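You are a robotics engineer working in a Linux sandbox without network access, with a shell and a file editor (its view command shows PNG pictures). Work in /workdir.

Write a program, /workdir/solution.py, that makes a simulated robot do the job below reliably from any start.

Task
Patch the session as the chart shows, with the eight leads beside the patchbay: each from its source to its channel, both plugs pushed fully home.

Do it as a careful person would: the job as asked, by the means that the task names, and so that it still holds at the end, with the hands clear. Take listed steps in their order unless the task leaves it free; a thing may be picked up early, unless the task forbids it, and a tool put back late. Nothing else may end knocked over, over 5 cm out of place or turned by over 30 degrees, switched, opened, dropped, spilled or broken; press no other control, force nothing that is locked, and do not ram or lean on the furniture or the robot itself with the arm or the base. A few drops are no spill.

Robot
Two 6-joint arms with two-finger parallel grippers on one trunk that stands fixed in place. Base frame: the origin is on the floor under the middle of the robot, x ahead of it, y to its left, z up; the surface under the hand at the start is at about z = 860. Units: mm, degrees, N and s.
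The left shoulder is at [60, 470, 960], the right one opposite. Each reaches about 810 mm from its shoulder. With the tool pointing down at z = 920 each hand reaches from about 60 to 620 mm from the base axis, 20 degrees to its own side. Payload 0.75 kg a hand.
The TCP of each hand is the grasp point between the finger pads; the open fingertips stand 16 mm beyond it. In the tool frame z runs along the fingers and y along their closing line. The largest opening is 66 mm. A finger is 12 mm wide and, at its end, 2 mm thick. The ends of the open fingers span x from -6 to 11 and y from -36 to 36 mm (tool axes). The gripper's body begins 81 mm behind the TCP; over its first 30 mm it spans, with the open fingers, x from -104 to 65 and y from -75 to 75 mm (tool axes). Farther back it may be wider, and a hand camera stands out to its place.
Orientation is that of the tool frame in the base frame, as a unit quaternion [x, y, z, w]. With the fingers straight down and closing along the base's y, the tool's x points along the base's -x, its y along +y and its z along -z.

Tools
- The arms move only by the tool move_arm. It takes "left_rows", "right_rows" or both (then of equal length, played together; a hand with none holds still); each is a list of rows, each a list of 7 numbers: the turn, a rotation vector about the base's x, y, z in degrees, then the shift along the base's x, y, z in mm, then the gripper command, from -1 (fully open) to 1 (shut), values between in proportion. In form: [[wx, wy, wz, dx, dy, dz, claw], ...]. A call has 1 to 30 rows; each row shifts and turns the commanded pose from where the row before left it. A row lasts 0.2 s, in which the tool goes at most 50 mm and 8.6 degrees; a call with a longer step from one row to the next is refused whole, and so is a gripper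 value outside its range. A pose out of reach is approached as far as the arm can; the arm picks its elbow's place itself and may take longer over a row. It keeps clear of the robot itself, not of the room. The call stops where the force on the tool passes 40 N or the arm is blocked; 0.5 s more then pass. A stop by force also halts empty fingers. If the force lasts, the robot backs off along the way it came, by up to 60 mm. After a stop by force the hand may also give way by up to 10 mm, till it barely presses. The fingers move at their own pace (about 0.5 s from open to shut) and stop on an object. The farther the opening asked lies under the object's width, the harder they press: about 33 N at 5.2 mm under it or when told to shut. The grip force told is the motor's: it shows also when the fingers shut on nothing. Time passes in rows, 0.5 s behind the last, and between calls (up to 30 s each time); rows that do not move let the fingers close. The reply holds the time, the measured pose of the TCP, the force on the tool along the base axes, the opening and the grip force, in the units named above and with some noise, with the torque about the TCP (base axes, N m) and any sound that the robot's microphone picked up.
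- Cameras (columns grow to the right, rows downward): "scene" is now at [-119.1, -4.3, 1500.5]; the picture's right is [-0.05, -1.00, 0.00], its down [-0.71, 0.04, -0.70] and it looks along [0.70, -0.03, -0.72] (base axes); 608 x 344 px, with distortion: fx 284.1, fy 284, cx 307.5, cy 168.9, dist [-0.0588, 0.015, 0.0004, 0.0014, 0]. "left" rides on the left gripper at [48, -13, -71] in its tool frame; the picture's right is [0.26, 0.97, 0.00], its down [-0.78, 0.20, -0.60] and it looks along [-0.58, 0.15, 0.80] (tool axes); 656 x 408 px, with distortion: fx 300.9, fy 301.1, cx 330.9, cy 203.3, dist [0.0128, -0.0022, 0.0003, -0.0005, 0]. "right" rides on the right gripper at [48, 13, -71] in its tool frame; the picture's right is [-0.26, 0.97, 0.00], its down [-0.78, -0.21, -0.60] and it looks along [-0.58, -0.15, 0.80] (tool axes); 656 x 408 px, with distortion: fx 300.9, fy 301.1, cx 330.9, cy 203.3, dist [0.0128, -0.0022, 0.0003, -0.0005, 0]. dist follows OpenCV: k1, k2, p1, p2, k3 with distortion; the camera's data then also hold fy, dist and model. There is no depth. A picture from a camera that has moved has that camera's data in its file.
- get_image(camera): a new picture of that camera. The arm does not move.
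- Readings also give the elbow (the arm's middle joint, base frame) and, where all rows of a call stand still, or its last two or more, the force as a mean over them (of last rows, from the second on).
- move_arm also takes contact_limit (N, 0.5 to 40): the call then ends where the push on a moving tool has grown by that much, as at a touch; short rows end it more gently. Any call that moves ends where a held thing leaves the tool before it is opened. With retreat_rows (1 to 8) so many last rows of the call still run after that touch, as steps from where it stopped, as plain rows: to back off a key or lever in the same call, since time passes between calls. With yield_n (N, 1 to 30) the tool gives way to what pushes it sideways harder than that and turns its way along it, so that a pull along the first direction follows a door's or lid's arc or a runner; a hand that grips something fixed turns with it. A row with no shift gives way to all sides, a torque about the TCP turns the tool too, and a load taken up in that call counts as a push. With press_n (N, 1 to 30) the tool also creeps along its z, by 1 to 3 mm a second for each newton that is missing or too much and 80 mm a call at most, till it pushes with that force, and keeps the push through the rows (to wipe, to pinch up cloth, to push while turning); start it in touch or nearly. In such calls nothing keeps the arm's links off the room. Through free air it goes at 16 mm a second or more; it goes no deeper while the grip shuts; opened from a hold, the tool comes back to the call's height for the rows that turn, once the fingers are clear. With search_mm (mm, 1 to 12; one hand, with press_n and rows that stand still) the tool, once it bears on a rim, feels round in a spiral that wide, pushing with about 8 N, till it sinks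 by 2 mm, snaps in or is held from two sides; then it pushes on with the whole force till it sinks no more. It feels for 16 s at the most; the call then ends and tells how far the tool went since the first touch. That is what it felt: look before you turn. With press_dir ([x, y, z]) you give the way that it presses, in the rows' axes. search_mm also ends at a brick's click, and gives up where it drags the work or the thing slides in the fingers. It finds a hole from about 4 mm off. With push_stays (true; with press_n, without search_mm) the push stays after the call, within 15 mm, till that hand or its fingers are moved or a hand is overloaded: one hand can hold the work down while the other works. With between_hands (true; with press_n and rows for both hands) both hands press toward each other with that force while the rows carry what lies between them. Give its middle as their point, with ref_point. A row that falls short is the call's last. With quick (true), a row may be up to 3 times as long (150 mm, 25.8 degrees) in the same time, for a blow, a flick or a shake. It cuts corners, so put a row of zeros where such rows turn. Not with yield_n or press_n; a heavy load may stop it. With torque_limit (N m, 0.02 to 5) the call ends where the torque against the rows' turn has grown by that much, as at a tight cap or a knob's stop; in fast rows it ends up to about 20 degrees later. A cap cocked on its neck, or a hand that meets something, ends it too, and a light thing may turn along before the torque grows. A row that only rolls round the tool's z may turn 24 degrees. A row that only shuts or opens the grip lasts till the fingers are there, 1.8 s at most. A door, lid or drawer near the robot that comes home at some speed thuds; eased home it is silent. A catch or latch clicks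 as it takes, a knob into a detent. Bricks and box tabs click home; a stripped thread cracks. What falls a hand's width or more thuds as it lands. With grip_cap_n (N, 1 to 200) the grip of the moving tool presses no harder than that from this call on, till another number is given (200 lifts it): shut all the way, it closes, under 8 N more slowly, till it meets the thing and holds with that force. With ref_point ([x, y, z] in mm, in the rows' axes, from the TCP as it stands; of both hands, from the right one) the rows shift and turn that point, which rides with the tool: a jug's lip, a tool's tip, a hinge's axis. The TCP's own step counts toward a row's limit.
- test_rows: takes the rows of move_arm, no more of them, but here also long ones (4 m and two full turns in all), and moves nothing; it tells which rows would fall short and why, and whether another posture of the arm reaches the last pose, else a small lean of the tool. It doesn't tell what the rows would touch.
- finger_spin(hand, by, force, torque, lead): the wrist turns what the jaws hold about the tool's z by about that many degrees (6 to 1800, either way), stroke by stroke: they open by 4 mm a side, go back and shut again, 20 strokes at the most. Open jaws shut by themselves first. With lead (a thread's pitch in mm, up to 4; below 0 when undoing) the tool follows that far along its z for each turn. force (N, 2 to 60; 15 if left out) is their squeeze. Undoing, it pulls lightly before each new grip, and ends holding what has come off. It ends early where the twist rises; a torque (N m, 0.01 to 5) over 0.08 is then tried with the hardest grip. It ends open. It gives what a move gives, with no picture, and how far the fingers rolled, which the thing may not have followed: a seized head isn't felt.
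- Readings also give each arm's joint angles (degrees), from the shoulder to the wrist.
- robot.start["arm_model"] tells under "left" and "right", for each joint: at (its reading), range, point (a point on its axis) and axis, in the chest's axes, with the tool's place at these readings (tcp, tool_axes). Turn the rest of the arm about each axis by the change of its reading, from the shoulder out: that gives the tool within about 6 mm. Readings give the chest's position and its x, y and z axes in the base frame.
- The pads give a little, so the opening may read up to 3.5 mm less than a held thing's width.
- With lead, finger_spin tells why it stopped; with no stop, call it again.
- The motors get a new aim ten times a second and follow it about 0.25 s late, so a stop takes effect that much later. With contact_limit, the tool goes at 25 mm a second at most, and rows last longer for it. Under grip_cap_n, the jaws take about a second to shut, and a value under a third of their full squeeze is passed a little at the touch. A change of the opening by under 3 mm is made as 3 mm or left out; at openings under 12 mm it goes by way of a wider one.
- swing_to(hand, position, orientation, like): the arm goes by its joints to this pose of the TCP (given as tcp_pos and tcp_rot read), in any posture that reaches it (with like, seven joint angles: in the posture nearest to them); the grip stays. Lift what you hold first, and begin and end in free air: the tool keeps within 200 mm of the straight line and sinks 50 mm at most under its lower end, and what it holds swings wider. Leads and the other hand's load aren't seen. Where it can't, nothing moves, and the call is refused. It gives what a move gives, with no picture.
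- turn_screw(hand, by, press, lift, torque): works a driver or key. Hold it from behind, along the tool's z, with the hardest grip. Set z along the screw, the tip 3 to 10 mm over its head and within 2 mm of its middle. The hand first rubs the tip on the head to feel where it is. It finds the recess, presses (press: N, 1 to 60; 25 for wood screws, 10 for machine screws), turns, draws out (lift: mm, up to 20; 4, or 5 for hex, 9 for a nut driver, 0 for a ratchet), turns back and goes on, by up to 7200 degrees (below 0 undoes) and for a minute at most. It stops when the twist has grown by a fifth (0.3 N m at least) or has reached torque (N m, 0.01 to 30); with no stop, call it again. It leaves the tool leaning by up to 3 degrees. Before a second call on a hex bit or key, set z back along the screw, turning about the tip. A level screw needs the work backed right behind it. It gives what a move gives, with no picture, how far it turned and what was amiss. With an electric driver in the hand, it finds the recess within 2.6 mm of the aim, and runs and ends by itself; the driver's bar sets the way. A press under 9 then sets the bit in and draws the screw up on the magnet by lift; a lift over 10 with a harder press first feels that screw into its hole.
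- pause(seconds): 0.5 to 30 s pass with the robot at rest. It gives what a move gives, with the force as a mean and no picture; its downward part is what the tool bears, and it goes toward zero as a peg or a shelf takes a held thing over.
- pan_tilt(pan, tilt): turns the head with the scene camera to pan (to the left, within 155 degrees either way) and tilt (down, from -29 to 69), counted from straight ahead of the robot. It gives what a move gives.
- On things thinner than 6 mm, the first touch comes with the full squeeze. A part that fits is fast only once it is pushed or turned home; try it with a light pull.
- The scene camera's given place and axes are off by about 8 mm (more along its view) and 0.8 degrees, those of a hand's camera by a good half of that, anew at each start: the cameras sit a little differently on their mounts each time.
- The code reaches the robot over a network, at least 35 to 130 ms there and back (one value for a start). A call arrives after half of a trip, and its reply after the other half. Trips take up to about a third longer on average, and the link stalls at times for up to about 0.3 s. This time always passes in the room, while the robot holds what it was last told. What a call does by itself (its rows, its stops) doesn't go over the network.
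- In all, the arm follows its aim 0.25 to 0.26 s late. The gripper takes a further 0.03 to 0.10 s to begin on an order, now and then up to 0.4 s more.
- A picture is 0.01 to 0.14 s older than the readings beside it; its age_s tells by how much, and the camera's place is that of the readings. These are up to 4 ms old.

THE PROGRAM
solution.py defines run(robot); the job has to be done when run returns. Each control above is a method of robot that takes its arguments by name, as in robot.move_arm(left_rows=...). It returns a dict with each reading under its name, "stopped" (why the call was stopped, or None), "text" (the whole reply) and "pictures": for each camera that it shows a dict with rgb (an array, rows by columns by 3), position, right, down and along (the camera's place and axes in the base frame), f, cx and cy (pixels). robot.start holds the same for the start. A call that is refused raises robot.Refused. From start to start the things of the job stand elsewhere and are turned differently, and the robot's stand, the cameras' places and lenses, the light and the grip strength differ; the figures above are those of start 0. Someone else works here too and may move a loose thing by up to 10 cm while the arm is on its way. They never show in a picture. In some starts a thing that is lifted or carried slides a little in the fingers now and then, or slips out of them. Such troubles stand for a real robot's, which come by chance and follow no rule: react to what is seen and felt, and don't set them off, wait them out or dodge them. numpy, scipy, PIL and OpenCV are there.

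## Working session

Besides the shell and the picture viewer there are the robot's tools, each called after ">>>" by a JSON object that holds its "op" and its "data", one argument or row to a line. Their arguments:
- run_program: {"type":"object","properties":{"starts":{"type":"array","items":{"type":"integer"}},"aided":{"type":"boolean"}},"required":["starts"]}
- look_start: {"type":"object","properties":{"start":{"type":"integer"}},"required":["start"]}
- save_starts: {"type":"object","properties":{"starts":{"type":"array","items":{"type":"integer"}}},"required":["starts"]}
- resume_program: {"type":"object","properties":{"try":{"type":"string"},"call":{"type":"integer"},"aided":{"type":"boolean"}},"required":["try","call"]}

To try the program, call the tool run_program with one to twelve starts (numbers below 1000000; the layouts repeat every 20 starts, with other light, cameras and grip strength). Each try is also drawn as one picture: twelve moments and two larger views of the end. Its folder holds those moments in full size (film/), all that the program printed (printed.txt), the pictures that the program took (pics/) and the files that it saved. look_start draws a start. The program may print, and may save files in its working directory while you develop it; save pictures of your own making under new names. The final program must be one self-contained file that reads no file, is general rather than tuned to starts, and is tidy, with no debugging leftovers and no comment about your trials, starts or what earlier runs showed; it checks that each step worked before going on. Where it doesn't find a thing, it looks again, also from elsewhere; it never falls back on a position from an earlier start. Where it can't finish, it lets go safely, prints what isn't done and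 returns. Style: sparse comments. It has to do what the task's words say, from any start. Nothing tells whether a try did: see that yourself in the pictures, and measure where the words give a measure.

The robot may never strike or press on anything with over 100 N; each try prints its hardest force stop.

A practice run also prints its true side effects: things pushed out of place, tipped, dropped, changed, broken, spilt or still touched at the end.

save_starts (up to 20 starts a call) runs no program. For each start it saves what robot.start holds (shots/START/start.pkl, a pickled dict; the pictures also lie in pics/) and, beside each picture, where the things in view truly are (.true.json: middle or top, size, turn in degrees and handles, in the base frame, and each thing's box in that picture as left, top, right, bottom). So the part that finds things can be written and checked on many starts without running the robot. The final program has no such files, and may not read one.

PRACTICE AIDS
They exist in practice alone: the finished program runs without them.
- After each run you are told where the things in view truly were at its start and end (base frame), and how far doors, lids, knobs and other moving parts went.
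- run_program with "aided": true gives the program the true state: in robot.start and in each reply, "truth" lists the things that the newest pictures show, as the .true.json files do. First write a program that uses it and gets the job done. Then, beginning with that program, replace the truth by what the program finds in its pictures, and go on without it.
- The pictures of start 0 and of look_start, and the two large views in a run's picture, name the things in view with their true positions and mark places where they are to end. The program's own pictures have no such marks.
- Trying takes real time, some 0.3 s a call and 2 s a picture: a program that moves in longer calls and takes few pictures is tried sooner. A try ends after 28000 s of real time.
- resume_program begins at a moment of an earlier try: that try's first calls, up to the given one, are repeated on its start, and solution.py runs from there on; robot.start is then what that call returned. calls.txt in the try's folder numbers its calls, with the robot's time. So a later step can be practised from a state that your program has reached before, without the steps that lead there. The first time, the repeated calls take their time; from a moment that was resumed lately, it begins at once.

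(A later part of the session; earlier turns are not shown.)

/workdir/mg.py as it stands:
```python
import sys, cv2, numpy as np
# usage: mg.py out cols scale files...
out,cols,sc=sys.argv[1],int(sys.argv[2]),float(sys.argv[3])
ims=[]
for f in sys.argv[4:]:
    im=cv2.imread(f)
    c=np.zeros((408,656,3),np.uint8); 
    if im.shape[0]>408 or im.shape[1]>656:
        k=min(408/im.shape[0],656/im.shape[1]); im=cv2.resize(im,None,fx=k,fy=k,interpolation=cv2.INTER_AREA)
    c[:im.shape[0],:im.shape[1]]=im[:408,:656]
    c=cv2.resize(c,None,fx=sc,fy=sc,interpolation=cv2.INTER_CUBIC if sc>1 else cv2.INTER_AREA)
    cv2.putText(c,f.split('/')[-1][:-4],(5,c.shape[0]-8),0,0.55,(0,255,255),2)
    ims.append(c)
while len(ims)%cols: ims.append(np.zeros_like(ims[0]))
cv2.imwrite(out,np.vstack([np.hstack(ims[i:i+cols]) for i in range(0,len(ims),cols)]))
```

```bash
cd /workdir && sed -n 360,710p src/p6_job.py
```

```text
        target, is_goal = jack(*key), key in goals_of(colour)

        def at(z, aside=0):
            return poised(hand.held, bearing, target + aside + UP * z)

        self.carry(hand, colour, target, bearing)
        views = [self.inspect(hand, colour, 3, 6)]
        note("log", "   now wound", hand.wound)  #DEV
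        if not ANGLES[0] < hand_angle(hand.held) < ANGLES[1] + 5:
            raise Trouble("the plug sits askew in the fingers")
        if is_goal and self.stalls[key]:
            self.clear_jack(hand, key, at)
            views = []
        self.enter(hand, colour, key, at, views)
        self.seated[key], self.proud[key] = colour, max(HOME_DEPTH + hand.tip()[2], 5)
        if is_goal and not (regripped or self.stalls[key] or abs(hand.wound) > 115):
            self.bear_down(hand, key, *at(-HOME_DEPTH))
            if 0 < self.proud[key] < 6:
                self.draw_out(hand, key)
                raise Trouble("something lies under the plug")
        else:
            hand.go(hand.pose(), touching=True)
        self.let_go(hand)

    def leeway(self, hand, at, step):
        """As much of a step aside from a jack as there is room for."""
        for share in (1, 0.8, 0.6, 0.4):
            part = step * share * min(1, 21 / max(abs(step[1]), 1))
            if self.clearance(*at(1, part), 12) > 4 and all(hand.joints_for(*at(z, part)) is not None for z in (1, 9)):
                return part
        return 0 * step

    def clear_jack(self, hand, key, at):
        """Lifts the plug out of any loop, brings it down beside the jack and pushes the cords away all round with its tip."""
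        count, height = self.stalls[key], hand.headroom(jack(*key))
        beside = self.leeway(hand, at, EX * np.sign(jack(*key)[0]) * (22 if count % 2 else -22))
        hand.ease(*[hand.within_reach(*pose) for pose in (at(height), at(height, beside), at(24, beside), at(9, beside))])
        self.look(hand)
        rays = [self.leeway(hand, at, about_z(60 * k + 30 * count) @ EX * 27) for k in range(6)]
        note("log", "   star", beside, np.array(rays)[:, :2].ravel())  #DEV
        hand.go(at(1.5, beside), *[at(1.5, step) for ray in rays for step in (0, ray, ray)], at(9, rays[-1]), pace=14)

    def enter(self, hand, colour, key, at, views):
        """Feeds the plug into the jack by sight, short of the catch. Cords beside its goal are swept off first."""
        target, sweeps, before = jack(*key), [24, 32] * (key in goals_of(colour)), np.zeros(3)
        hand.go(at(9), pace=10)
        for _ in range(11):
            views.append(self.look(hand))
            held = held_plug(views[-1].within(*hand.pose()), colour, hand.held, 2, 4)
            note("log", "   refit", tip_of(held) - tip_of(hand.held), held.quality, hand.marks)  #DEV
            if held.quality > 0.33 and np.linalg.norm(tip_of(held) - tip_of(hand.held)) > 1.8:
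                hand.held = held
            off = hand.tip() - target
            note("tip", hand, colour, key)  #DEV
            if off[2] < -4 and np.linalg.norm(off[:2]) < 4:
                return hand.go(at(-PARKED_DEPTH), pace=5, push=7, touching=True)
            self.mind_tether(hand, target, off, before)
            cord = self.cord_in_the_way(views, target) if sweeps else None
            views, before, sweeps = [], off, sweeps if cord else []
            if cord:
                start, end = (self.leeway(hand, at, cord[0] * far) for far in (min(cord[1] - 10, -4), sweeps.pop(0)))
                hand.go(at(7, start), at(1, start), at(1, end), at(9, end), at(9), pace=8)
            elif off[2] > 6 or np.linalg.norm(off[:2]) > 1.6:
                hand.go(at(3.5), pace=10, touching=off[2] < 1)
            else:
                hand.go(at(-9), pace=7)
        raise Trouble("the plug doesn't enter")

    def mind_tether(self, hand, target, off, before):
        """Gives in where the plug is held back the same way twice running, and bars the jacks that are as far."""
        if min(np.linalg.norm(off[:2]), np.linalg.norm(before[:2])) > 4.5 and unit(off[:2]) @ unit(before[:2]) > 0.7:
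            back, (place, axes) = unit(off * [1, 1, 0]), hand.pose()
            hand.barred |= {key for key in JACKS if (jack(*key) - target) @ back < 20}
            hand.go(hand.within_reach(place + back * 20 + UP * 15, axes), touching=True)
            raise Trouble("the plug is held back")

    def cord_in_the_way(self, views, target):
        """The way from a jack to a cord that would get under the plug's collar, and its distance, or None."""
        cords = [cord_beside(view, target, set(self.seated.values())) for view in views]
        note("log", "   cords", [(round(cord[0], 2), round(heading(cord[1])), float(cord[2])) for cord in cords])  #DEV
        cords = [cord for cord in cords if cord[0] > (0.3 if self.setbacks else 0.45) and cord[2] < 11.5]
        return max(cords, key=lambda cord: cord[0])[1:] if cords else None

    def let_go(self, hand):
        hand.held = None
        hand.grip(24)
        hand.withdraw()

    def expected(self, key):
        return Plug(jack(*key) + UP * (COLLAR + self.proud[key]), -UP, 0.0)

    def gauge(self, view, key, tolerance=2.2, sure=0.25):
        """The plug in a jack as a view shows it, or else as it was left. Notes how far it stands proud."""
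        plug = standing_plug(view, self.seated[key], jack(*key))
        note("standing", view, self.seated[key], key, plug)  #DEV
        height = plug.middle[2] - SEATED_HEIGHT
        if plug.quality < sure:
            return self.expected(key)
        self.proud[key] = 0 if key in self.caught and height < tolerance else max(height, DOUBTED)
        return plug

    def hover(self, hand, key):
        """Brings the open fingers over a standing plug. Returns the plug and the tool's axes for it."""
        held = gripped(GRIP_ANGLE, PAD)
        bearing = self.stance(hand, key, held, self.anchor(self.seated[key], key))
        if bearing is None:
            self.reach[key] = self.reach[key] - {hand.side} or {-hand.side}
            raise Trouble("a jack is out of reach")
        place, axes = poised(held, bearing, jack(*key) - UP * PARKED_DEPTH)
        near = hand.within_reach(place - axes[:, 2] * 50, axes)
        above = hand.within_reach(np.r_[near[0][:2], 140], axes)
        detour = [*hand.over_cords(*above), above] if np.linalg.norm(hand.pose()[0] - near[0]) > 55 else []
        hand.go(*detour, near, gap=28, pace=48)
        return self.gauge(self.look(hand), key), axes

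    def close_at(self, hand, place, axes):
        hand.go((place - axes[:, 2] * 22, axes), (place - axes[:, 2] * 12, axes), gap=28, pace=14)
        hand.settle(place, axes)
        hand.grip(0)

    def pull(self, hand, key):
        """Takes a plug out of the jack in which it stands."""
        plug, axes = self.hover(hand, key)
        self.close_at(hand, plug.middle - axes @ PAD, axes)
        if hand.gap < 6 and not plug.quality:
            self.disturb(self.seated.pop(key), more=[plug.middle])
        hand.hold(plug, self.anchor(self.seated.get(key), key))
        self.draw_out(hand, key)

    def draw_out(self, hand, key):
        """Draws the held plug straight up out of its jack. One that holds so fast as to lift the patchbay is home."""
        (place, axes), heard = hand.pose(), hand.heard
        hand.go((place + UP * 9, axes), pace=4, push=-11 if self.proud[key] < 8 else -3, touching=True)
        hand.go((place + UP * 20, axes), pace=6, push=-3, touching=True)
        if hand.force[2] < -16:
            hand.go((place, axes), pace=5, touching=True)
            self.proud[key] *= key not in self.caught
            self.let_go(hand)
            raise Trouble("a plug doesn't come out")
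        hand.heard = heard
        self.caught.discard(key)
        del self.seated[key]
        hand.ease(hand.within_reach(place + UP * 44, axes), touching=True)

    def press(self, colour):
        """Pushes a standing plug home: the fingers shut on its boot and bear on its body. One that won't go is taken out."""
        key, hand = min(((key, self.hands[side]) for key in self.standing(colour) if self.proud[key] for side in self.reach[key]),
                        key=lambda pair: np.linalg.norm(pair[1].pose()[0] - jack(*pair[0])))
        plug, axes = self.hover(self.use(hand), key)
        if not self.proud[key]:
            return hand.withdraw()
        self.close_at(hand, plug.middle - axes @ BEYOND + UP * 4, axes)
        note("log", "closed at", hand.pose()[0] + hand.pose()[1] @ BEYOND - plug.middle, "gap", hand.gap)  #DEV
        self.bear_down(hand, key, jack(*key) + UP * COLLAR - axes @ BEYOND, axes)
        self.let_go(hand)
        if self.proud[key]:
            self.pull(hand, key)
            raise Trouble("the plug doesn't go home")

    def bear_down(self, hand, key, home, axes):
        """Rocks a plug down, harder each time, till it snaps home or stalls just short of that."""
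        snaps, push, enough = hand.heard.count("snap"), 16, min(self.effort + 2 * self.stalls[key], 33)
        for _ in range(7):
            aim = home + UP * max(hand.pose()[0][2] - home[2] - 10, -3)
            try:
                hand.go(*[(aim + 1.5 * step, axes) for step in (EX, EY, -EX, -EY, 0)], pace=10, push=push, touching=True)
                felt, whole = hand.force[2], np.linalg.norm(hand.force)
            except Trouble:
                felt = whole = 43
            view, off, snapped = hand.look(), hand.pose()[0] - home, hand.heard.count("snap") > snaps
            if snapped:
                self.caught.add(key)
            self.proud[key] = 0 if key in self.caught else max(off[2] + 2, 2)
            self.gauge(view, key, 1.2 if push > 24 else 2.2, 0.3 if snapped else 0.2)
            note("log", "   pushed", off, round(push), round(felt), snapped, self.proud[key])  #DEV
            if snapped or off[2] < -9 or felt > enough and self.proud[key] < 6:
                break
            wanted = enough + (2 if self.proud[key] < 6 else 7)
            push = min(push + np.clip(min(wanted - felt, 36 - whole), -10, 7), 34)
        if felt > enough and self.proud[key] < 0.8:
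            self.caught.add(key)
            self.proud[key] = 0
        if self.proud[key]:
            self.stalls[key] += 1
            self.effort += 0 if self.caught else 1
        hand.go(hand.pose(), touching=True)

    def tow(self, colour):
        """Draws a lead onto the desk by its standing plug, so that the loose one comes to lie in the open."""
        key = self.standing(colour)[0]
        hand = self.use(min((self.hands[side] for side in self.reach[key]), key=lambda hand: -hand.side * self.sides[colour]))
        self.pull(hand, key)
        way = [np.r_[jack(*key)[:2], 190], (-20, hand.side * 300, 190), (-20, hand.side * 420, 90), (-10, hand.side * 400, 10)]
        poses = [hand.within_reach(*poised(hand.held, hand.inward(np.array(tip)), np.array(tip))) for tip in way]
        self.sides[colour], self.loose[colour] = hand.side * 300, []
        hand.ease(*poses)
        self.inspect(hand, colour, 4, 10)

    def place(self, hand, colour):
        """Sets the held plug into the next jack of the lead's route."""
        goal = GRIP_ANGLE - 8
        while way := route(colour, hand.side, self.seated, self.reach, hand.barred)[1]:
            note("log", "route", way)  #DEV
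            key, angle = way[len(self.standing(colour))][0], hand_angle(hand.held)
            if ANGLES[0] < angle < ANGLES[1]:
                bearing = self.stance(hand, key, hand.held, hand.anchor)
                if bearing is not None:
                    return self.insert(hand, colour, key, bearing)
                hand.barred.add(key)
            elif ANGLES[1] <= angle < 118 and goal > 5 and self.straighten(hand, colour, key, goal):
                goal -= 6
            else:
                break
        self.lay_down(hand, colour)
        raise Trouble("the plug has to be gripped anew")

    def shift(self, colour):
        """Takes a plug that stands in a spare jack on to its goal."""
        standing, goals, moves = self.standing(colour), goals_of(colour), []
        for key, (goal, other_goal) in product(standing, (goals, goals[::-1])):
            if key not in goals and goal not in self.seated and self.reach[key] & self.reach[goal]:
                other = next((other for other in standing if other != key), other_goal)
                cost = winding([(key, goal), (other, other_goal)]) + 3 * max(np.linalg.norm(jack(*goal) - jack(*other)) - SPAN, 0)
                moves.append((cost + 300 * (not self.reach[other] & self.reach[other_goal]), key, goal))
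        if not moves:
            raise Trouble("a goal is taken or out of reach")
        _, key, goal = min(moves)
        hand = self.use(min((self.hands[side] for side in self.reach[key] & self.reach[goal]),
                            key=lambda hand: np.linalg.norm(hand.shoulder() - jack(*goal))))
        self.pull(hand, key)
        bearing = self.stance(hand, goal, hand.held, hand.anchor)
        if bearing is None:
            self.reach[goal] = self.reach[goal] - {hand.side} or {-hand.side}
            raise Trouble("a jack is out of reach")
        self.insert(hand, colour, goal, bearing, regripped=True)

    def advance(self, colour):
        """Moves one plug of the lead a stage on."""
        standing = self.standing(colour)
        for hand in self.hands.values():
            if hand.held:
                return self.place(hand, colour)
        if len(standing) == 2:
            return self.press(colour) if set(standing) == set(goals_of(colour)) else self.shift(colour)
        plugs = self.find(colour)
        for plug in plugs:
            hand = self.nearest_hand(plug.middle)
            if route(colour, hand.side, self.seated, self.reach)[1] is None:
                return self.tow(colour) if set(standing) & set(goals_of(colour)) else self.shift(colour)
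            grasp = self.grasp(hand, plug)
            if grasp:
                return self.pick(self.use(hand), colour, plug, grasp)
        if self.setbacks < 7 and any(self.rake(self.nearest_hand(plug.middle), plug) for plug in plugs):
            self.setbacks += 1
            return self.disturb(colour)
        if not standing:
            self.disturb(colour)
            raise Trouble("no plug of the lead can be gripped")
        self.tow(colour)

    def recover(self, colour, snagged):
        """Gets the hands clear after a step that failed. Where the patchbay may have moved, it has to be found anew."""
        for hand in self.hands.values():
            with suppress(Trouble):
                if hand.held and not hand.holds():
                    hand.held = None
                    self.disturb(colour, more=[hand.pose()[0]])
                if hand.gap < 20:
                    hand.grip(0 if hand.held else 26, grip_cap_n=200)
                if not snagged:
                    hand.rise(90)
        if snagged or self.bay_has_moved():
            self.empty_hands(colour)
            self.bay = None

    def empty_hands(self, colour):
        for hand in self.hands.values():
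            if hand.held:
                with suppress(Trouble):
                    self.lay_down(hand, colour)
            if hand.gap < 20:
                hand.held = None
                hand.grip(26, grip_cap_n=200)

    def patch(self, colour):
        self.setbacks = 0
        for _ in range(24):
            if self.done(colour) or self.setbacks > 9:
                break
            try:
                if self.bay is None:
                    self.set_out()
                self.advance(colour)
            except Trouble as trouble:
                note("log", "TROUBLE", trouble)  #DEV
                self.setbacks += 1
                self.recover(colour, isinstance(trouble, Snag))
            note("point", colour, self.proud and {key[0][0] + str(key[1]): self.seated[key][:2] + str(round(self.proud[key])) for key in self.seated})  #DEV
        self.empty_hands(colour)

    def review(self):
        """Looks the patchbay over. If a plug was heard to come out, those that can't be seen are put down for another push."""
        unsure = {key for key in self.seated if not self.proud[key]}
        for y in (114, 38, -38, -114):
            place = np.array([-95, y, 105])
            hand = self.use(self.nearest_hand(place))
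            pose = hand.within_reach(place, upright(180, 10))
            hand.go(*hand.over_cords(*pose), pose, gap=OPEN, pace=48)
            view = hand.look()
            unsure -= {key for key in unsure if abs(jack(*key)[1] - y) < 100 and self.gauge(view, key, 2.6, 0.3).quality}
        note("log", "unsure", unsure)  #DEV
        if any("pop" in hand.heard for hand in self.hands.values()):
            self.proud.update(dict.fromkeys(unsure, DOUBTED))

    def work(self):
        self.set_out()
        order = working_order(self.sides, self.reach)
        note("log", "order", order, {side: "".join(key[0][0] + str(key[1]) for key in JACKS if side in self.reach[key]) for side in (1, -1)})  #DEV
        note("point", "start")  #DEV
        self.patch_all(order)

    def patch_all(self, order):
        for lap in range(3):
            for colour in order:
                if not self.done(colour):
                    if self.bay_has_moved():
                        self.bay = None
                    self.patch(colour)
            if lap == 0:
                with suppress(Trouble):
                    self.review()


def run(robot):
    job = Job(robot)
    try:
        job.work()
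    except Trouble as trouble:
        print("Stopped:", trouble)
    for hand in job.hands.values():
        with suppress(Trouble):
            job.rest(hand)
    left = [colour for colour in CHART if not job.done(colour)]
    print("Not patched: " + ", ".join(left) if left else "All eight leads are patched.")
```

```bash
cd /workdir && cat src/p1_bay.py src/p2_kin.py src/p3_see.py
```

```text
# The patchbay, in its own frame: origin amid the jacks on the panel, x to the back, y to the left.
PITCH, ROW, BAY_HALF, BAY_HEIGHT = 38.0, 30.0, np.array([70.0, 175.0]), 50.0
LABEL_ROWS, LABEL_HALF, NUT_TOP = ((45.85, 63.15), (-64.55, -44.75)), 18.0, 0.3
EX, EY = np.array([1.0, 0.0, 0.0]), np.array([0.0, 1.0, 0.0])


def jack(row, number):
    return np.array([ROW if row == "source" else -ROW, (4.5 - number) * PITCH, NUT_TOP])


def panel_drawing(points, soft):
    """Brightness of the panel at these points, with edges blurred over `soft` mm."""
    x, y = points[..., 0], points[..., 1]

    def inside(depth):
        return np.clip(0.5 + depth / soft, 0, 1)

    across = (y + 4 * PITCH) % PITCH - PITCH / 2
    in_row = inside(4 * PITCH - np.abs(y))
    label = sum(inside(x - low) * inside(high - x) for low, high in LABEL_ROWS) * inside(LABEL_HALF - np.abs(across))
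    along = np.abs(x) - ROW
    hexagon = np.maximum(np.abs(across), 0.5 * np.abs(across) + 0.866 * np.abs(along))
    nut = inside(7.0 - hexagon) * inside(np.hypot(along, across) - 3.8)
    return ((label + 0.6 * nut) * in_row).astype(np.float32)


def panel_marks():
    """Points of the panel that can be matched, each with the half size of its patch."""
    marks = [(jack(row, n), 9.5, 9.5) for row in ("source", "channel") for n in range(1, 9)]
    for low, high in LABEL_ROWS:
        for k in range(-4, 5):
            marks += [(np.array([x, k * PITCH, 0.0]), 4.0, 5.0) for x in (low, high)]
    return marks


def contrast_of(image, drawing):
    return cv2.matchTemplate(image, drawing - drawing.mean(), cv2.TM_CCORR) / (drawing.var() * drawing.size)


def find_bay(view, middle=(380.0, 0.0, 910.0), yaws=range(-20, 21, 2), reach=(231, 375)):
    """Origin and heading of the patchbay in a distant view, with the quality of the match. Both rows of labels have to show."""
    step, best = 3.0, (None, 0.0, -1.0)
    drawing = panel_drawing(grid([0, 0, 0], EX, EY, 69, 165, step), 6.0)
    for yaw in yaws:
        axes = about_z(yaw)
        points = grid(middle, axes[:, 0], axes[:, 1], 69 + reach[0], 165 + reach[1], step)
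        image = view.sample(view.rgb.min(2).astype(np.float32), points)
        contrast = np.minimum(contrast_of(image[:-24], drawing[:-24]), contrast_of(image[24:], drawing[24:]))
        score = cv2.matchTemplate(image, drawing, cv2.TM_CCOEFF_NORMED) * np.clip(contrast / 70, 0, 1)
        place, quality = peak(score)
        if quality > best[2]:
            offset = (place - (np.array(score.shape) - 1) / 2) * step
            best = (middle + axes[:, :2] @ offset, float(yaw), quality)
    return best


def match_marks(view, grey, reach, step):
    """Correlation map of each mark that the view shows, over shifts of up to `reach` mm."""
    maps = []
    for point, half_x, half_y in panel_marks():
        sight = point - view.place
        distance = np.linalg.norm(sight)
        corners = point + np.array([[a * half_x, b * half_y, 0] for a in (-1, 1) for b in (-1, 1)])
        if not view.shows(view.project(corners)).all() or -sight[2] < 0.25 * distance:
            continue
        soft = max(2 * step, 2.0 * distance / view.lens[0, 0])
        patch = panel_drawing(grid(point, EX, EY, half_x, half_y, step), soft)
        cells = (np.array(patch.shape) - 1) // 2 + round(reach / step)
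        image = view.sample(grey, grid(point, EX, EY, cells[0] * step, cells[1] * step, step))
        maps.append((point, cv2.matchTemplate(image, patch, cv2.TM_CCOEFF_NORMED) * np.clip(contrast_of(image, patch) / 25, 0, 1)))
    return maps


def nudged(view, nudge):
    return view.at(view.place + nudge[:3], turn(nudge[3:]) @ view.axes)


def register(view, doubt, nudge, reach):
    """Fits the nudge that puts the panel's marks on a view. Returns it, its covariance, marks found and missed."""
    grey, weight = view.rgb.astype(np.float32).mean(2), np.linalg.cholesky(np.linalg.inv(doubt)).T
    maps = match_marks(nudged(view, nudge), grey, reach, 1.0)
    if len(maps) < 3:
        return None
    votes = sum(cv2.dilate(np.clip(score, 0, 1) ** 3, np.ones((3, 3))) for _, score in maps)
    nudge = nudge - np.r_[peak(cv2.GaussianBlur(votes, (0, 0), 1.5))[0] - round(reach), 0, 0, 0, 0]
    for span, step in ((min(reach, 7.0), 0.5), (3.0, 0.5), (1.5, 0.25)):
        moved, points, pixels = nudged(view, nudge), [], []
        maps = match_marks(moved, grey, span, step)
        for point, score in maps:
            place, quality = peak(score)
            offset = place * step - span
            if quality > 0.68 and np.abs(offset).max() < span - step:
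                points.append(point)
                pixels.append(moved.project(point + np.r_[offset, 0]))
        if len(points) < 3:
            return None

        def errors(x):
            miss = (nudged(view, x).project(points) - pixels) / 0.8
            size = np.linalg.norm(miss, axis=1, keepdims=True) + 1e-9
            return np.r_[(miss * np.sqrt(4 * np.log1p(size ** 2 / 4)) / size).ravel(), weight @ x]

        fit = least_squares(errors, nudge, x_scale=np.sqrt(np.diag(doubt)), max_nfev=30)
        nudge = fit.x
    found = int((np.linalg.norm(nudged(view, nudge).project(points) - pixels, axis=1) < 2.0).sum())
    if found < 3 or np.sum((weight @ nudge) ** 2) > 16 + 2 * found:
        return None
    return nudge, np.linalg.inv(fit.jac.T @ fit.jac), found, len(maps) - found


def register_anew(view, doubt):
    """Like register, where the view may be off by more than one jack."""
    def best(fits):
        return max(filter(None, fits), key=lambda fit: fit[2] - 0.5 * fit[3], default=None)

    fit = None
    for nudge in [np.zeros(6), *np.random.default_rng(0).multivariate_normal(np.zeros(6), 1.5 * doubt, 80)]:
        fit = best([fit, register(view, doubt, nudge, 16.0)])
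        if fit and fit[2] >= 25:
            break
    if fit is None or fit[2] < 18:
        return None
    return best(register(view, doubt, fit[0] + np.r_[EY * PITCH * k, 0, 0, 0], 7.0) for k in (0, -1, 1))


JOINTS = [0, 1, 3, 4, 5, 6]


class Chain:
    """Kinematics of one arm, in the base frame."""

    def __init__(self, model, chest, chest_axes):
        frame = np.array(chest_axes, float).T
        self.zero = np.radians(np.array(model["at"])[JOINTS])
        self.limits = np.radians(np.array(model["range"])[JOINTS])
        self.points = np.array(model["point"])[JOINTS] @ frame.T + chest
        self.axes = [unit(frame @ axis) for axis in np.array(model["axis"])[JOINTS]]
        self.tcp = frame @ model["tcp"] + chest
        self.tool = Rotation.from_matrix(frame @ np.array(model["tool_axes"]).T).as_matrix()
        shoulder, elbow, _, wrist = self.points[1:5]
        self.wrist = self.tool.T @ (wrist - self.tcp)
        self.span = np.linalg.norm(elbow - shoulder) + np.linalg.norm(wrist - elbow) - 8

    def forward(self, joints):
        """Place and axes of the tool, and the Jacobian."""
        spin, shift, points, axes = np.eye(3), np.zeros(3), [], []
        for point, axis, angle in zip(self.points, self.axes, joints - self.zero):
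            points.append(spin @ point + shift)
            axes.append(spin @ axis)
            step = cv2.Rodrigues(axis * angle)[0]
            shift = shift + spin @ (point - step @ point)
            spin = spin @ step
        place = spin @ self.tcp + shift
        return place, spin @ self.tool, np.vstack([np.cross(axes, place - np.array(points)).T, np.array(axes).T])

    def solve(self, place, axes, joints):
        """Joint angles for a pose, found from the given ones on, and how far they fall short in mm."""
        scale = np.array([1, 1, 1, 200, 200, 200])
        for _ in range(40):
            now, now_axes, jacobian = self.forward(joints)
            miss = np.r_[place - now, turn_of(axes @ now_axes.T)] * scale
            if np.linalg.norm(miss) < 0.01:
                break
            jacobian = jacobian * scale[:, None]
            step = np.linalg.solve(jacobian.T @ jacobian + 25 * np.eye(6), jacobian.T @ miss)
            joints = joints + step * min(1, 0.4 / np.abs(step).max())
        return joints, float(np.linalg.norm(miss))

    def reach(self, place, axes, seed=None):
        """Joint angles for a pose, well within their ranges and with the wrist bent down, or None."""
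        arm = place + axes @ self.wrist - self.points[1]
        if np.linalg.norm(arm) > self.span:
            return None
        if seed is None:
            waist = self.axes[0][2] * np.radians(heading(arm))
            seed = np.array([waist, 0.2, 1.3, 0.0, 1.3, 0.0])
            seed[5] = turn_of(axes @ self.forward(seed)[1].T) @ self.forward(seed)[2][3:, 5]
        joints, miss = self.solve(place, axes, seed)
        joints = np.radians(wrap(np.degrees(joints)))
        inside = np.all(np.abs(joints - self.limits.mean(1)) < np.diff(self.limits).ravel() / 2 - 0.07)
        return joints if miss < 0.5 and inside and abs(joints[3]) < 2.3 else None


def mount_shift(views, gap):
    """How far the camera truly sits from its given place, from views of the open fingers in the tool's frame."""
    view, pixels = views[0], []
    image = np.log(np.max([v.rgb.max(2) for v in views], 0).astype(np.float32) + 20)
    corners = np.array([[11.0, -gap / 2, 16.0], [11.0, gap / 2, 16.0]])
    cells = np.stack(np.meshgrid(np.arange(-18, 19), np.arange(-18, 19)), -1)
    for corner, side in zip(corners, (-1, 1)):
        at, *rays = view.project(corner + np.array([[0, 0, 0], [-11, 0, 0], [19, side * 16, -61]]))
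        wedge = np.ones(cells.shape[:2], np.float32)
        for edge, other in (rays, rays[::-1]):
            normal = unit([at[1] - edge[1], edge[0] - at[0]])
            wedge *= np.clip(0.5 + cells @ normal * np.sign(normal @ (other - at)) / 2, 0, 1)
        u, v = np.round(at).astype(int)
        place, match = peak(cv2.matchTemplate(image[v - 78:v + 79, u - 78:u + 79], -wedge, cv2.TM_CCOEFF_NORMED))
        if match < 0.75:
            return None
        pixels.append(np.array([u, v]) + place[::-1] - 60)
    fit = least_squares(lambda shift: (view.project(corners - shift) - pixels).ravel(), np.zeros(3))
    return fit.x if np.linalg.norm(fit.fun) < 6 and np.linalg.norm(fit.x) < 25 else None


def white_of(view):
    """The colour cast of a camera, from the brightest of the nearly grey pixels."""
    grey = np.abs(view.chroma).max(2) < 0.35
    light = view.logs.mean(2)
    return np.median(view.chroma[grey & (light >= np.percentile(light[grey], 90))], 0)


# Log ratios red/green and blue/green of each lead's colour, less those of white.
TINTS = {"red": (1.0, -0.12), "orange": (0.59, -0.88), "yellow": (0.16, -1.15), "green": (-0.62, -0.47),
         "blue": (-0.35, 0.58), "purple": (0.41, 0.7), "pink": (0.52, 0.16), "white": (0.0, 0.0)}
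# A plug, measured from the middle of its coloured body toward its tip.
TIP, COLLAR, BODY, BOOT = 50.0, 20.3, 14.0, -24.0
SHAFT_RADIUS, RADIUS, BOOT_RADII = 3.0, 7.0, (4.3, 2.8)
Plug = namedtuple("Plug", "middle axis quality", defaults=[1.0])


def tip_of(plug):
    return plug.middle + plug.axis * TIP


def likeness(view, colour):
    """How much each pixel looks like this lead, from 0 to 1."""
    tint = np.float32(TINTS[colour])
    if colour == "white":
        return np.exp(-(view.chroma ** 2).sum(2) / 0.06) * np.clip((view.logs.mean(2) - 4.0) / 0.7, 0, 1)
    strength = np.clip(view.chroma @ tint / (tint @ tint), 0.85, 1.2 if colour == "pink" else 1.8)
    miss = ((view.chroma - strength[..., None] * tint) ** 2).sum(2)
    return np.exp(-miss / (0.075 * strength ** 2)) * np.clip((view.logs.max(2) - 3.0) / 0.5, 0, 1)


def edge_field(view, blur):
    """Per pixel, a vector of twice the angle of the gradient; its length is 1 on the crest of a clear edge."""
    image = cv2.GaussianBlur(np.dstack([view.logs.mean(2), view.chroma]), (0, 0), blur)
    dx, dy = (cv2.Scharr(image, -1, *order, scale=(blur + 0.8) / 13) for order in ((1, 0), (0, 1)))
    field = np.dstack([(dx * dx - dy * dy).sum(2), (2 * dx * dy).sum(2)])
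    crest = cv2.dilate(np.linalg.norm(field, axis=2), np.ones((2 * round(blur) + 3,) * 2))
    return field / (crest + 0.15 ** 2)[..., None]


def plug_outline(from_behind, held):
    """Spots on a plug's edges (along it, across the sight, toward the eye), the way they run, and their weights."""
    def sides(weight, count, first, last):
        return [((along, k * radius, 0), (last[0] - first[0], k * (last[1] - first[1]), 0), weight / count / 2)
                for along, radius in np.linspace(first, last, count) for k in (-1, 1)]

    def arc(weight, along, radius, angles, near=1):
        return [((along, k * radius * np.sin(a), near * radius * np.cos(a)), (0, k * np.cos(a), -near * np.sin(a)),
                 weight / len(angles) / 2) for a in angles for k in (-1, 1)]

    near = 1 if from_behind else -1
    edges = sides(2.0, 7, (COLLAR + 7, SHAFT_RADIUS), (TIP - 3, SHAFT_RADIUS))
    edges += sides(0.6, 2, (BODY + 2, RADIUS), (COLLAR - 1.5, RADIUS))
    edges += sides(0.8 if held else 2.5, 6, (3 - BODY, RADIUS), (BODY - 2, RADIUS))
    edges += sides(0.8, 3, (BOOT + 1, BOOT_RADII[1] + 0.15), (BOOT + 6, BOOT_RADII[1] + 0.9))
    edges += arc(0.8, TIP + 0.2, 0.8, (0.3,), near) + arc(0.8, COLLAR, RADIUS, (0.65, 0.95), near)
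    edges += arc(1.5, BODY, RADIUS, (0.15, 0.5, 0.85)) + arc(0.8, -BODY, RADIUS, (0.75, 1.05), -near)
    edges += arc(1.0, -BODY, BOOT_RADII[0] if from_behind else RADIUS, (0.1, 0.35))
    edges += arc(0.5, BOOT, BOOT_RADII[1], (0.3,))
    spots, ways, weights = (np.float32(part) for part in zip(*edges))
    return np.vstack([spots, spots + 0.5 * unit(ways)]).astype(np.float32), weights / weights.sum()


class PlugMatcher:
    """Scores poses of a plug of one colour against a view. A pose is the middle followed by the axis."""

    def __init__(self, view, colour, held=False):
        self.view, self.colour, self.held = view, colour, held
        self.like, self.light = likeness(view, colour), view.logs.max(2)
        self.fields = {blur: edge_field(view, blur) for blur in (2.0, 0.7)}
        self.outlines = np.array([plug_outline(behind, held)[0] for behind in (False, True)])
        self.weights = plug_outline(True, held)[1]

    def pixels(self, poses, spots):
        sight, axis = poses[:, :3] - self.view.place, unit(poses[:, 3:])
        side, camera = unit(np.cross(axis, sight)), self.view.axes @ self.view.lens.T
        frames = np.stack([axis, side, np.cross(axis, side)], 1) @ camera
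        rays = np.float32(spots) @ np.float32(frames) + np.float32(sight @ camera)[:, None]
        return rays[..., :2] / np.maximum(rays[..., 2:], 1)

    def mean(self, image, poses, alongs, acrosses, radius):
        spots = [(s, a, np.sqrt(max(radius ** 2 - a * a, 0))) for s in alongs for a in acrosses]
        return cv2.remap(image, self.pixels(poses, spots), None, cv2.INTER_LINEAR).mean(1)

    def areas(self, poses):
        """How well the coloured body and the black boot fit, up to 1."""
        length = np.linspace(-11, 11, 5)
        body = self.mean(self.like, poses, length, (-4.5, 0, 4.5), RADIUS)
        around = self.mean(self.like, poses, length, (-9.5, 9.5), 0) + 0.4 * self.mean(self.like, poses, (-20,), (0,), 3.3)
        if self.colour != "white":
            around += 0.4 * self.mean(self.like, poses, (17.5, 30), (-2, 2), 5)
        darker = (self.mean(self.light, poses, (-8, 8, 17), (-3, 3), RADIUS)
                  - self.mean(self.light, poses, (-19, -22), (0,), 3.3))
        return body * (0.6 + 0.4 * np.clip(darker / 0.7, -1, 1)) - 0.5 * around

    def edges(self, poses, blur=0.7):
        """How well the edges fit, up to 1."""
        behind = np.sum((poses[:, :3] - self.view.place) * poses[:, 3:], 1) > 0
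        spots, ahead = np.split(self.pixels(poses, self.outlines[behind.astype(int)]), 2, 1)
        u, v = np.moveaxis(ahead - spots, 2, 0)
        field = cv2.remap(self.fields[blur], np.ascontiguousarray(spots), None, cv2.INTER_LINEAR)
        return (field[..., 0] * (v * v - u * u) - field[..., 1] * 2 * u * v) / (u * u + v * v + 1e-6) @ self.weights

    def fit(self, poses, cost):
        """The best plug found by differential evolution from these poses on; `cost` rates a pose's unlikeliness."""
        random = np.random.default_rng(0)
        scores = self.areas(poses) - cost(poses)
        poses = poses[np.argsort(-scores)[:200]]
        for blur, rounds in ((2.0, 14), (0.7, 22)):
            def rate(poses):
                return self.edges(poses, blur) + 0.5 * self.areas(poses) - cost(poses)

            scores = rate(poses)
            for _ in range(rounds):
                best = poses[np.argsort(-scores)[random.integers(0, 25, len(poses))]]
                first, second = poses[random.integers(0, len(poses), (2, len(poses)))]
                step = random.uniform(0.1, 0.7, (len(poses), 1))
                trials = poses + random.uniform(0, 1.2, step.shape) * (best - poses) + step * (first - second)
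                trials += random.normal(0, blur, poses.shape) * [0.08, 0.08, 0.08, 0.003, 0.003, 0.003]
                trials[:, 3:] = unit(trials[:, 3:])
                rated = rate(trials)
                poses, scores = np.where((rated > scores)[:, None], trials, poses), np.maximum(rated, scores)
        best = poses[[np.argmax(scores)]]
        shaft = 0 if self.colour == "white" else self.mean(self.like, best, (28, 34, 40, 46), (-1, 1), SHAFT_RADIUS)
        quality = self.edges(best) * np.clip(self.areas(best) / 0.4, 0, 1) * np.clip(1.2 - shaft, 0, 1)
        return Plug(best[0, :3], best[0, 3:], float(quality[0]))


def floor_at(points):
    return np.where(np.all(np.abs(np.asarray(points)[..., :2]) <= BAY_HALF, -1), 0.0, -BAY_HEIGHT)


def height_over_floor(poses):
    """How far the lowest point of each plug is above the desk or the panel."""
    level = np.sqrt(np.clip(1 - poses[:, 5] ** 2, 0, 1))
    points = [(poses[:, :3] + along * poses[:, 3:], radius) for along, radius in
              ((TIP - 1, SHAFT_RADIUS), (COLLAR, RADIUS), (-BODY, RADIUS))]
    return np.min([point[:, 2] - radius * level - floor_at(point) for point, radius in points], 0)


def settled(plug, ray):
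    """The plug slid along the line of sight onto the desk or the panel, if it is that close to lying there."""
    axis = unit(plug.axis * [1, 1, 0]) if abs(plug.axis[2]) < 0.08 else plug.axis
    height = height_over_floor(np.r_[plug.middle, axis][None])[0]
    if not -10 < height < 3 or ray[2] > -0.4:
        return plug
    return Plug(plug.middle - ray * height / ray[2], axis, plug.quality)


def loose_plugs(view, colour, around, within):
    """The plugs of a colour that a view shows within some distance of a point, best first."""
    def cost(poses):
        height = height_over_floor(poses)
        return 0.02 * np.clip(-2 - height, 0, 50) + 0.006 * np.clip(np.abs(height), 0, 12) + 0.3 * np.clip(poses[:, 5] - 0.05, 0, 0.4)

    matcher, random, plugs = PlugMatcher(view, colour), np.random.default_rng(0), []
    solid = cv2.GaussianBlur(cv2.erode(matcher.like, np.ones((7, 7))), (0, 0), 4)
    spots = np.argwhere((solid == cv2.dilate(solid, np.ones((15, 15)))) & (solid > 0.1))
    for row, column in sorted(spots, key=lambda spot: -solid[tuple(spot)])[:30]:
        ray = view.ray((column, row))
        points = view.place + np.arange(55, 500, 2.0)[:, None] * ray
        above = np.logical_and.accumulate(points[:, 2] > floor_at(points) + 1)
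        points = points[above & (points[:, 2] < 90) & (np.linalg.norm((points - around)[:, :2], axis=1) < within)]
        if not len(points) or any(np.linalg.norm(np.cross(plug.middle - view.place, ray)) < 13 for plug in plugs):
            continue
        middles = points[-1 - (len(points) * random.random(3000) ** 3).astype(int)] + random.normal(0, 3, (3000, 3))
        axes = unit(random.normal(0, 1, (3000, 3)) * [1, 1, 0.5])
        poses = np.c_[middles, axes]
        if np.max(matcher.areas(poses) - cost(poses)) > 0.3:
            plug = matcher.fit(poses, cost)
            if plug.quality > 0.25 and all(np.linalg.norm(plug.middle - other.middle) > 10 for other in plugs):
                plugs.append(settled(plug, ray))
    return sorted(plugs, key=lambda plug: -plug.quality)


def standing_plug(view, colour, socket):
    """The plug that stands in a jack, at any depth."""
    def cost(poses):
        foot = poses[:, :3] + poses[:, 3:] * poses[:, 2:3] - socket
        return (0.02 * (np.sum(foot[:, :2] ** 2, 1) / 1.0 ** 2 + np.sum(poses[:, 3:5] ** 2, 1) / 0.05 ** 2)
                + 0.1 * np.clip(COLLAR - 2 - poses[:, 2], 0, None))

    random = np.random.default_rng(0)
    axes = unit(random.normal(0, 0.04, (1500, 3)) - UP)
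    middles = socket - axes * random.uniform(COLLAR - 2, TIP, (1500, 1)) + random.normal(0, 1, (1500, 3))
    return PlugMatcher(view, colour).fit(np.c_[middles, axes], cost)


def hand_angle(plug):
    return float(np.degrees(np.arctan2(plug.axis[0], plug.axis[2])))


def held_plug(view, colour, expected, slide, swing):
    """The plug between the fingers, from a view in the tool's frame. It is expected within `slide` mm and `swing` degrees."""
    def cost(poses):
        moved = np.linalg.norm(poses[:, :3] - expected.middle, axis=1) / slide
        turned = np.degrees(np.linalg.norm(poses[:, 3:] - expected.axis, axis=1)) / swing
        return 0.02 * ((poses[:, 1] / 0.7) ** 2 + (poses[:, 4] / 0.03) ** 2) + 0.04 * np.log1p(moved ** 2 + turned ** 2)

    random = np.random.default_rng(0)
    angles = np.radians(hand_angle(expected) + random.normal(0, 2 * swing + 5, 4000))
    middles = expected.middle * [1, 0, 1] + random.normal(0, 1, (4000, 3)) * [slide + 3, 0.4, slide + 3]
    return PlugMatcher(view, colour, held=True).fit(np.c_[middles, np.sin(angles), 0 * angles, np.cos(angles)], cost)


def cord_beside(view, socket, colours):
    """A cord that lies on the panel close to a jack: how clearly it shows, the way to it and its distance.

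    One that hangs in the air looks too wide to count."""
    best = (0.0, EX, 0.0)
    for colour in colours:
        like = likeness(view, colour)
        for way in (about_z(angle) @ EX for angle in range(0, 180, 10)):
            points = grid(socket + UP * 2, way, np.cross(UP, way), 16, 12, 0.5)
            radius, along = np.linalg.norm((points - socket)[..., :2], axis=2), np.abs(np.arange(-24, 25)) / 2
            counts = view.shows(view.project(points)) & (radius > 9 if colour == "white" else along <= 6)
            across = (view.sample(like, points) * counts).sum(1) / np.maximum(counts.sum(1), 10)
            flanks = np.maximum(np.maximum(across[:-16], across[16:]), across[1:-15] + across[15:-1] - 0.5)
            ridge = np.convolve(across, np.ones(5) / 5, "same")[8:-8] - flanks
            offset = (np.argmax(ridge) - 24) / 2
            if ridge.max() > best[0]:
                best = (float(ridge.max()), way * (1 if offset >= 0 else -1), abs(offset))
    return best
```

```bash
cd /workdir && cat d_tail.py mock.py sm.sh lg.sh vw.sh
```

```text
import os, pickle, time, traceback
np.set_printoptions(precision=1, suppress=True, linewidth=220)
class Dev:
    troubles=0; most=99; until=1e9; log=None; calls=[]; n=0; robot=None; recs=[]; last=None; truth=None; job=None; clock=0; t0=time.time()
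def dlog(*a):
    if Dev.log is None: Dev.log=open('log.txt','w'); os.makedirs('im',exist_ok=True)
    print(f'[{Dev.n} {Dev.clock:.0f}]',*[round(float(x),2) if isinstance(x,float) else x for x in a],file=Dev.log,flush=True)
class Spy:
    def __init__(s,robot): s._r=robot; s.start=robot.start; s.Refused=robot.Refused
    def __getattr__(s,k):
        f=getattr(s._r,k)
        def call(**kw):
            r=f(**kw); Dev.n+=1; Dev.clock=r.get('clock',Dev.clock)
            if Dev.clock>Dev.until: raise RuntimeError('out of time')
            Dev.calls.append((Dev.n,k,kw,{a:b for a,b in r.items() if a not in('pictures','text')}))
            if k=='get_image':
                c=kw['camera']; p=r['pictures'][c]; Dev.last=f'im/{Dev.n:04d}_{c[0]}.png'
                cv2.imwrite(Dev.last,p['rgb'][...,::-1]); T=r.get('truth'); Dev.truth=T['things'] if isinstance(T,dict) else T
            elif k=='move_arm':
                h='left' if 'left_rows' in kw else 'right'
                dlog('mv',h[0],len(kw[h+'_rows']),{a:b for a,b in kw.items() if 'rows' not in a and a!='press_dir'} or '',np.array(r[h+'_tcp_pos']),'F',np.array(r[h+'_contact_force']),'gap',r[h+'_finger_gap'],r[h+'_grip_force'],r['stopped'] or '',r.get('heard') or '',r.get(f'the {h} tool went since the first touch') or '')
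            return r
        return call
def rec(kind,view,**kw):
    Dev.recs.append(dict(kind=kind,file=Dev.last,pic={k:v for k,v in view.picture.items() if k!='rgb'},place=view.place,axes=view.axes,white=Dev.job.hands[1 if Dev.last[-5]=='l' else -1].white,truth=Dev.truth,**kw))
def note(kind,*a):
    if kind=='log':
        dlog(*a)
        if a[0]=='TROUBLE':
            Dev.troubles+=1
            if Dev.troubles>=Dev.most: raise RuntimeError('enough troubles')
    elif kind=='path':
        h,path=a
        if Dev.job:
            c=[Dev.job.clearance(*h.pose(q),h.gap) for q in path]
            if min(c)<3: dlog('   tight',np.array(c).round())
    elif kind=='look':
        h,prior,view,reach,fit=a
        if fit: dlog('   look',h.name[0],h.pose()[0],'marks',fit[2:],'reach',reach,'moved',view.place-prior.place)
        rec('look',view,pose=h.pose(),hand=h.name,prior=(prior.place,prior.axes),seated=dict(Dev.job.seated))
    elif kind=='plugs':
        view,c,P=a
        if P: dlog('   plugs',c,[(p.middle.round(),round(heading(p.axis)),round(np.degrees(np.arcsin(p.axis[2]))),round(float(p.quality),2)) for p in P])
    elif kind=='held':
        h,view,c,p=a; place,axes=h.pose()
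        dlog('   held',p.middle,'angle',hand_angle(p),'side',float(np.degrees(p.axis[1])),'q',float(p.quality),'tip',place+axes@(p.middle+p.axis*TIP),[((h.frame()[1].T@(t['centre']-h.frame()[0])).round().astype(int).tolist(),t['tilt']) for t in Dev.truth or [] if t['name']==c+' patch plug'])
        rec('held',view,colour=c,pose=(place,axes),plug=tuple(p),hand=h.name)
    elif kind=='standing':
        view,c,key,p=a; o,F,_=Dev.job.hands[1 if Dev.last[-5]=='l' else -1].frame(); T=[t for t in Dev.truth or [] if t['name']==c+' patch plug']
        t=min(T,key=lambda t:np.linalg.norm(t['centre']-(o+F@jack(*key)))) if T else None
        dlog('   standing',c,key,p.middle-jack(*key)-UP*COLLAR,np.degrees(p.axis[:2]),'q',float(p.quality),t and (t['centre'],t['tilt']))
        rec('standing',view,colour=c,key=key,plug=tuple(p))
    elif kind=='tip':
        h,c,key=a; p,A=h.pose(); H=h.held or gripped(GRIP_ANGLE,BEYOND); o,F,_=h.frame(); T=[t for t in Dev.truth or [] if t['name']==c+' patch plug']
        t=min(T,key=lambda t:np.linalg.norm(t['centre']-(o+F@p))) if T else None
        dlog('T',key,'tip',p+A@tip_of(H)-jack(*key),'lean',np.degrees((A@H.axis)[:2]),t and (t['centre'],t['tilt']))
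    elif kind=='point':
        job=Dev.job; state=dict(job.__dict__,robot=None,hands={k:dict(h.__dict__,robot=None,chain=None,mount=(h.mount.place,h.mount.axes)) for k,h in job.hands.items()})
        def plain(x):
            if isinstance(x,Plug): return ('Plug',)+tuple(x)
            if isinstance(x,dict): return {k:plain(v) for k,v in x.items()}
            if isinstance(x,list): return [plain(v) for v in x]
            return x
        pickle.dump((Dev.n,plain(state)),open(f'ck_{Dev.n:04d}.pkl','wb')); dlog('== point',*a); pickle.dump(Dev.recs,open('recs.pkl','wb'))
def dev_job(robot,resume=None):
    spy=Spy(robot)
    if resume:
        folder=resume.rsplit('/',1)[0]
        spy.start=pickle.load(open(f'/workdir/runs/{folder}/start.pkl','rb'))
    pickle.dump(dict(spy.start),open('start.pkl','wb'))
    job=Dev.job=Job(spy)
    if resume:
        def full(x):
            if isinstance(x,tuple) and x and isinstance(x[0],str) and x[0]=='Plug': return Plug(*x[1:])
            if isinstance(x,dict): return {k:full(v) for k,v in x.items()}
            if isinstance(x,list): return [full(v) for v in x]
            return x
        Dev.n,state=pickle.load(open(f'/workdir/runs/{resume}.pkl','rb')); state=full(state)
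        for k,h in job.hands.items(): h.__dict__.update({a:b for a,b in state['hands'][k].items() if a not in('robot','chain','mount')})
        job.__dict__.update({a:b for a,b in state.items() if a not in('robot','hands')})
    return job
def dev_run(robot,f,resume=None):
    try: f(dev_job(robot,resume))
    except Exception: dlog(traceback.format_exc()); print(traceback.format_exc()[-600:])
    finally: pickle.dump(Dev.recs,open('recs.pkl','wb')); pickle.dump(Dev.calls,open('calls.pkl','wb')); dlog('real',time.time()-Dev.t0)
import sys, pickle, glob, time, traceback
exec(''.join(open(f).read() for f in sorted(glob.glob('/workdir/src/p*.py'))))
np.set_printoptions(precision=1, suppress=True, linewidth=220)
bays=pickle.load(open('/workdir/bays.pkl','rb'))
VERB=False
class W: pass
def note(kind,*a):
    if kind=='log' and (VERB or a[0]=='TROUBLE') and a[0]!='   refit': print('   ',round(W.clock),*[round(x,2) if isinstance(x,float) else x for x in a])
    if kind=='log' and a[0]=='pivot': W.dips.append((a[3],round(a[2])))
    if kind=='log' and a[0]=='grasp': W.ang=round(a[4][0])
    if kind=='path':
        h,path=a; c=[W.job.clearance(*h.pose(q),min(h.gap,30)) for q in path]
        if min(c)<-3: print('    tight',round(W.clock),traceback.extract_stack()[-3].name,np.array(c).round(),h.pose(path[int(np.argmin(c))])[0])
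class Mock:
    class Refused(Exception): pass
    def __init__(s,k,rng,slip):
        s.start=pickle.load(open(f'/workdir/shots/{k}/start.pkl','rb')); s.rng=rng; s.slip=slip
        s.o,s.yaw=bays[k][:2]; s.F=about_z(s.yaw); s.st=dict(s.start); s.hold={'left':None,'right':None}
        s.plugs={}
        for side,cols in ((1,('red','orange','yellow','purple')),(-1,('blue','white','green','pink'))):
            for i,c in enumerate(cols):
                x=rng.uniform(-60,55); ax=about_z(rng.uniform(-18,18))@-EX
                s.plugs[c]=[[np.array([x,side*(208+75*i+36*j),-43.]),ax,None] for j in (0,1)]
    def reply(s,**kw): return {**s.st,'stopped':None,'heard':'',**kw}
    def get_image(s,camera): return s.reply(pictures=s.start['pictures'])
    def move_arm(s,grip_cap_n=None,contact_limit=None,**kw):
        (k,rows),=kw.items(); n=k[:-5]; h=W.job.hands[1 if n=='left' else -1]; heard=''; stopped=None
        assert 1<=len(rows)<=30
        W.clock+=.5+.2*len(rows); W.calls+=1
        for r in rows: assert np.linalg.norm(r[:3])<=8.6 and np.linalg.norm(r[3:6])<=50 and abs(r[6])<=1
        if np.any(np.array(rows)[:,:6]): q=s.path[-1]
        else: q=h.joints
        p,A,_=h.chain.forward(q); s.st[n+'_tcp_pos']=p; s.st[n+'_tcp_rot']=Rotation.from_matrix(A).as_quat(); s.st[n+'_joint angles']=np.degrees(np.insert(q,2,0))
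        p,A=h.pose(q); gap=(1-rows[-1][6])*33
        if gap<5 and not s.hold[n]:
            for c in s.plugs:
                for pl in s.plugs[c]:
                    if np.linalg.norm(A.T@(pl[0]-p)-PAD)<12 or pl[2] and np.linalg.norm(A.T@(pl[0]-p)-BEYOND)<8: s.hold[n]=[c,pl,A.T@(pl[0]-p)*[1,0,1],unit(A.T@pl[1]*[1,0,1])]
        H=s.hold[n]
        if H:
            c,pl=H[:2]
            if grip_cap_n==10:
                o=max(np.degrees(np.arcsin(np.clip(0,0,1))),0); H[3]=gripped(s.rng.normal(29,5)).axis
            was=pl[0][2]; pl[0],pl[1]=p+A@H[2],A@H[3]; tip=pl[0]+pl[1]*TIP
            pl[2]=next((key for key in JACKS if np.linalg.norm((tip-jack(*key))[:2])<3 and tip[2]<-3),None)
            if pl[2] and tip[2]<-26: heard='snap'; pl[0]=jack(*pl[2])+UP*(COLLAR-1)
            other=[x for x in s.plugs[c] if x is not pl][0]; d=(other[0]-pl[0])*[1,1,0]
            if not other[2] and np.linalg.norm(d)>215:
                other[0]=pl[0]+unit(d)*215; other[0][2]=7+floor_at(other[0]); other[1]=unit(d)
                if 160<abs(other[0][1])<183 and abs(other[0][0])<80: other[0][1:]=np.sign(other[0][1])*183,-43
            if other[2] and np.linalg.norm(other[0]-pl[0])>265: print('    taut',round(W.clock),c,other[2],pl[0])
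            lost=not pl[2] and len(rows)>5 and s.rng.random()<s.slip
            if gap>15 or lost:
                s.hold[n]=None
                if lost: stopped='slip'
                if not pl[2]: pl[0]=np.r_[pl[0][:2],7+floor_at(pl[0])]; pl[1]=about_z(s.rng.uniform(0,360))@EX
            else: gap=12
        s.st[n+'_finger_gap']=gap
        return s.reply(heard=heard,stopped=stopped)
_path=Hand.path
def path(h,*a): h.robot.path=_path(h,*a); return h.robot.path
Hand.path=path
class FV:
    def __init__(s,h): s.h=h; s.place=h.pose()[0]+h.pose()[1]@h.mount.place
    def within(s,*a): return s
    def at(s,*a): return s
def look(h,anew=False): h.marks=30; W.clock+=.5; return FV(h)
Hand.look=Hand.snap=look
def find_bay(*a,**k): return W.r.o,W.r.yaw,.8
def mount_shift(*a): return np.zeros(3)
def white_of(v): return 0
def loose_plugs(v,c,around,within): return [Plug(p[0].copy(),p[1].copy(),.55) for p in W.r.plugs[c] if not p[2] and np.linalg.norm((p[0]-around)[:2])<min(within,130)]
def cord_beside(*a): return 0.0,EX,0.0
def held_plug(v,c,*a): H=W.r.hold[v.h.name]; return Plug(H[2],H[3],.5) if H else Plug(PAD,UP,.1)
def standing_plug(v,c,t):
    for p in W.r.plugs[c]:
        if p[2] and np.allclose(jack(*p[2]),t): return Plug(p[0].copy(),-UP,.5)
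    return Plug(t,-UP,.05)
def one(k,seed=0,slip=0):
    W.clock=0; W.calls=0; W.dips=[]; W.r=Mock(k,np.random.default_rng(seed+k),slip); job=W.job=Job(W.r); t=time.time()
    if hasattr(job,'work'): job.work()
    else:
        job.set_out(); job.plan()
        for c in job.order: job.patch(c)
    ok=all({p[2] for p in W.r.plugs[c]}==set(goals_of(c)) for c in CHART)
    print(k,'OK' if ok else 'FAIL',sum(map(job.done,CHART)),'clock',round(W.clock),'calls',W.calls,'cpu',round(time.time()-t),W.dips,flush=True)
if __name__=='__main__':
    VERB='v' in sys.argv; slip=.03 if 's' in sys.argv else 0
    for k in [int(a) for a in sys.argv[1:] if a.isdigit()]: one(k,0,slip)
#!/bin/bash
# sm.sh run : troubles, snags and finished leads
awk '/TROUBLE|SNAG|CAUGHT|order|unsure|real/ {print} /== point/ { if ($5!=c) {print $1,$2,"LEAD",$5; c=$5} last=$0 } END {print last}' runs/$1/log.txt | tr -d "'" | sed 's/  */ /g; s/TROUBLE/!/' | cut -c1-${W:-230} | paste -sd' ' | fold -w 4000
#!/bin/bash
# lg.sh run [from call] [to call] : compact log
awk -v a=${2:-0} -v b=${3:-99999} '{n=substr($1,2)+0; if (n>=a && n<=b) print}' runs/$1/log.txt | grep -v "${X:-look\|refit}" | sed 's/array(//g; s/  */ /g; s/(right hand)//; s/(left hand)//; s/(the readings.*//; s/grip_cap_n/cap/; s/channel/C/g; s/source/S/g' | tr -d "'" | cut -c1-${W:-170}
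#!/bin/bash
# vw.sh run from to [step] [cols] [scale]: montage of hand pictures
d=runs/$1/im; f=$(ls $d | awk -v a=$2 -v b=$3 -v s=${4:-1} '{n=substr($1,1,4)+0; if(n>=a&&n<=b&&$1!~/_s/){ if(k++%s==0) print "'$d'/"$1}}'); python3 mg.py v/a.png ${5:-4} ${6:-0.68} $f
```

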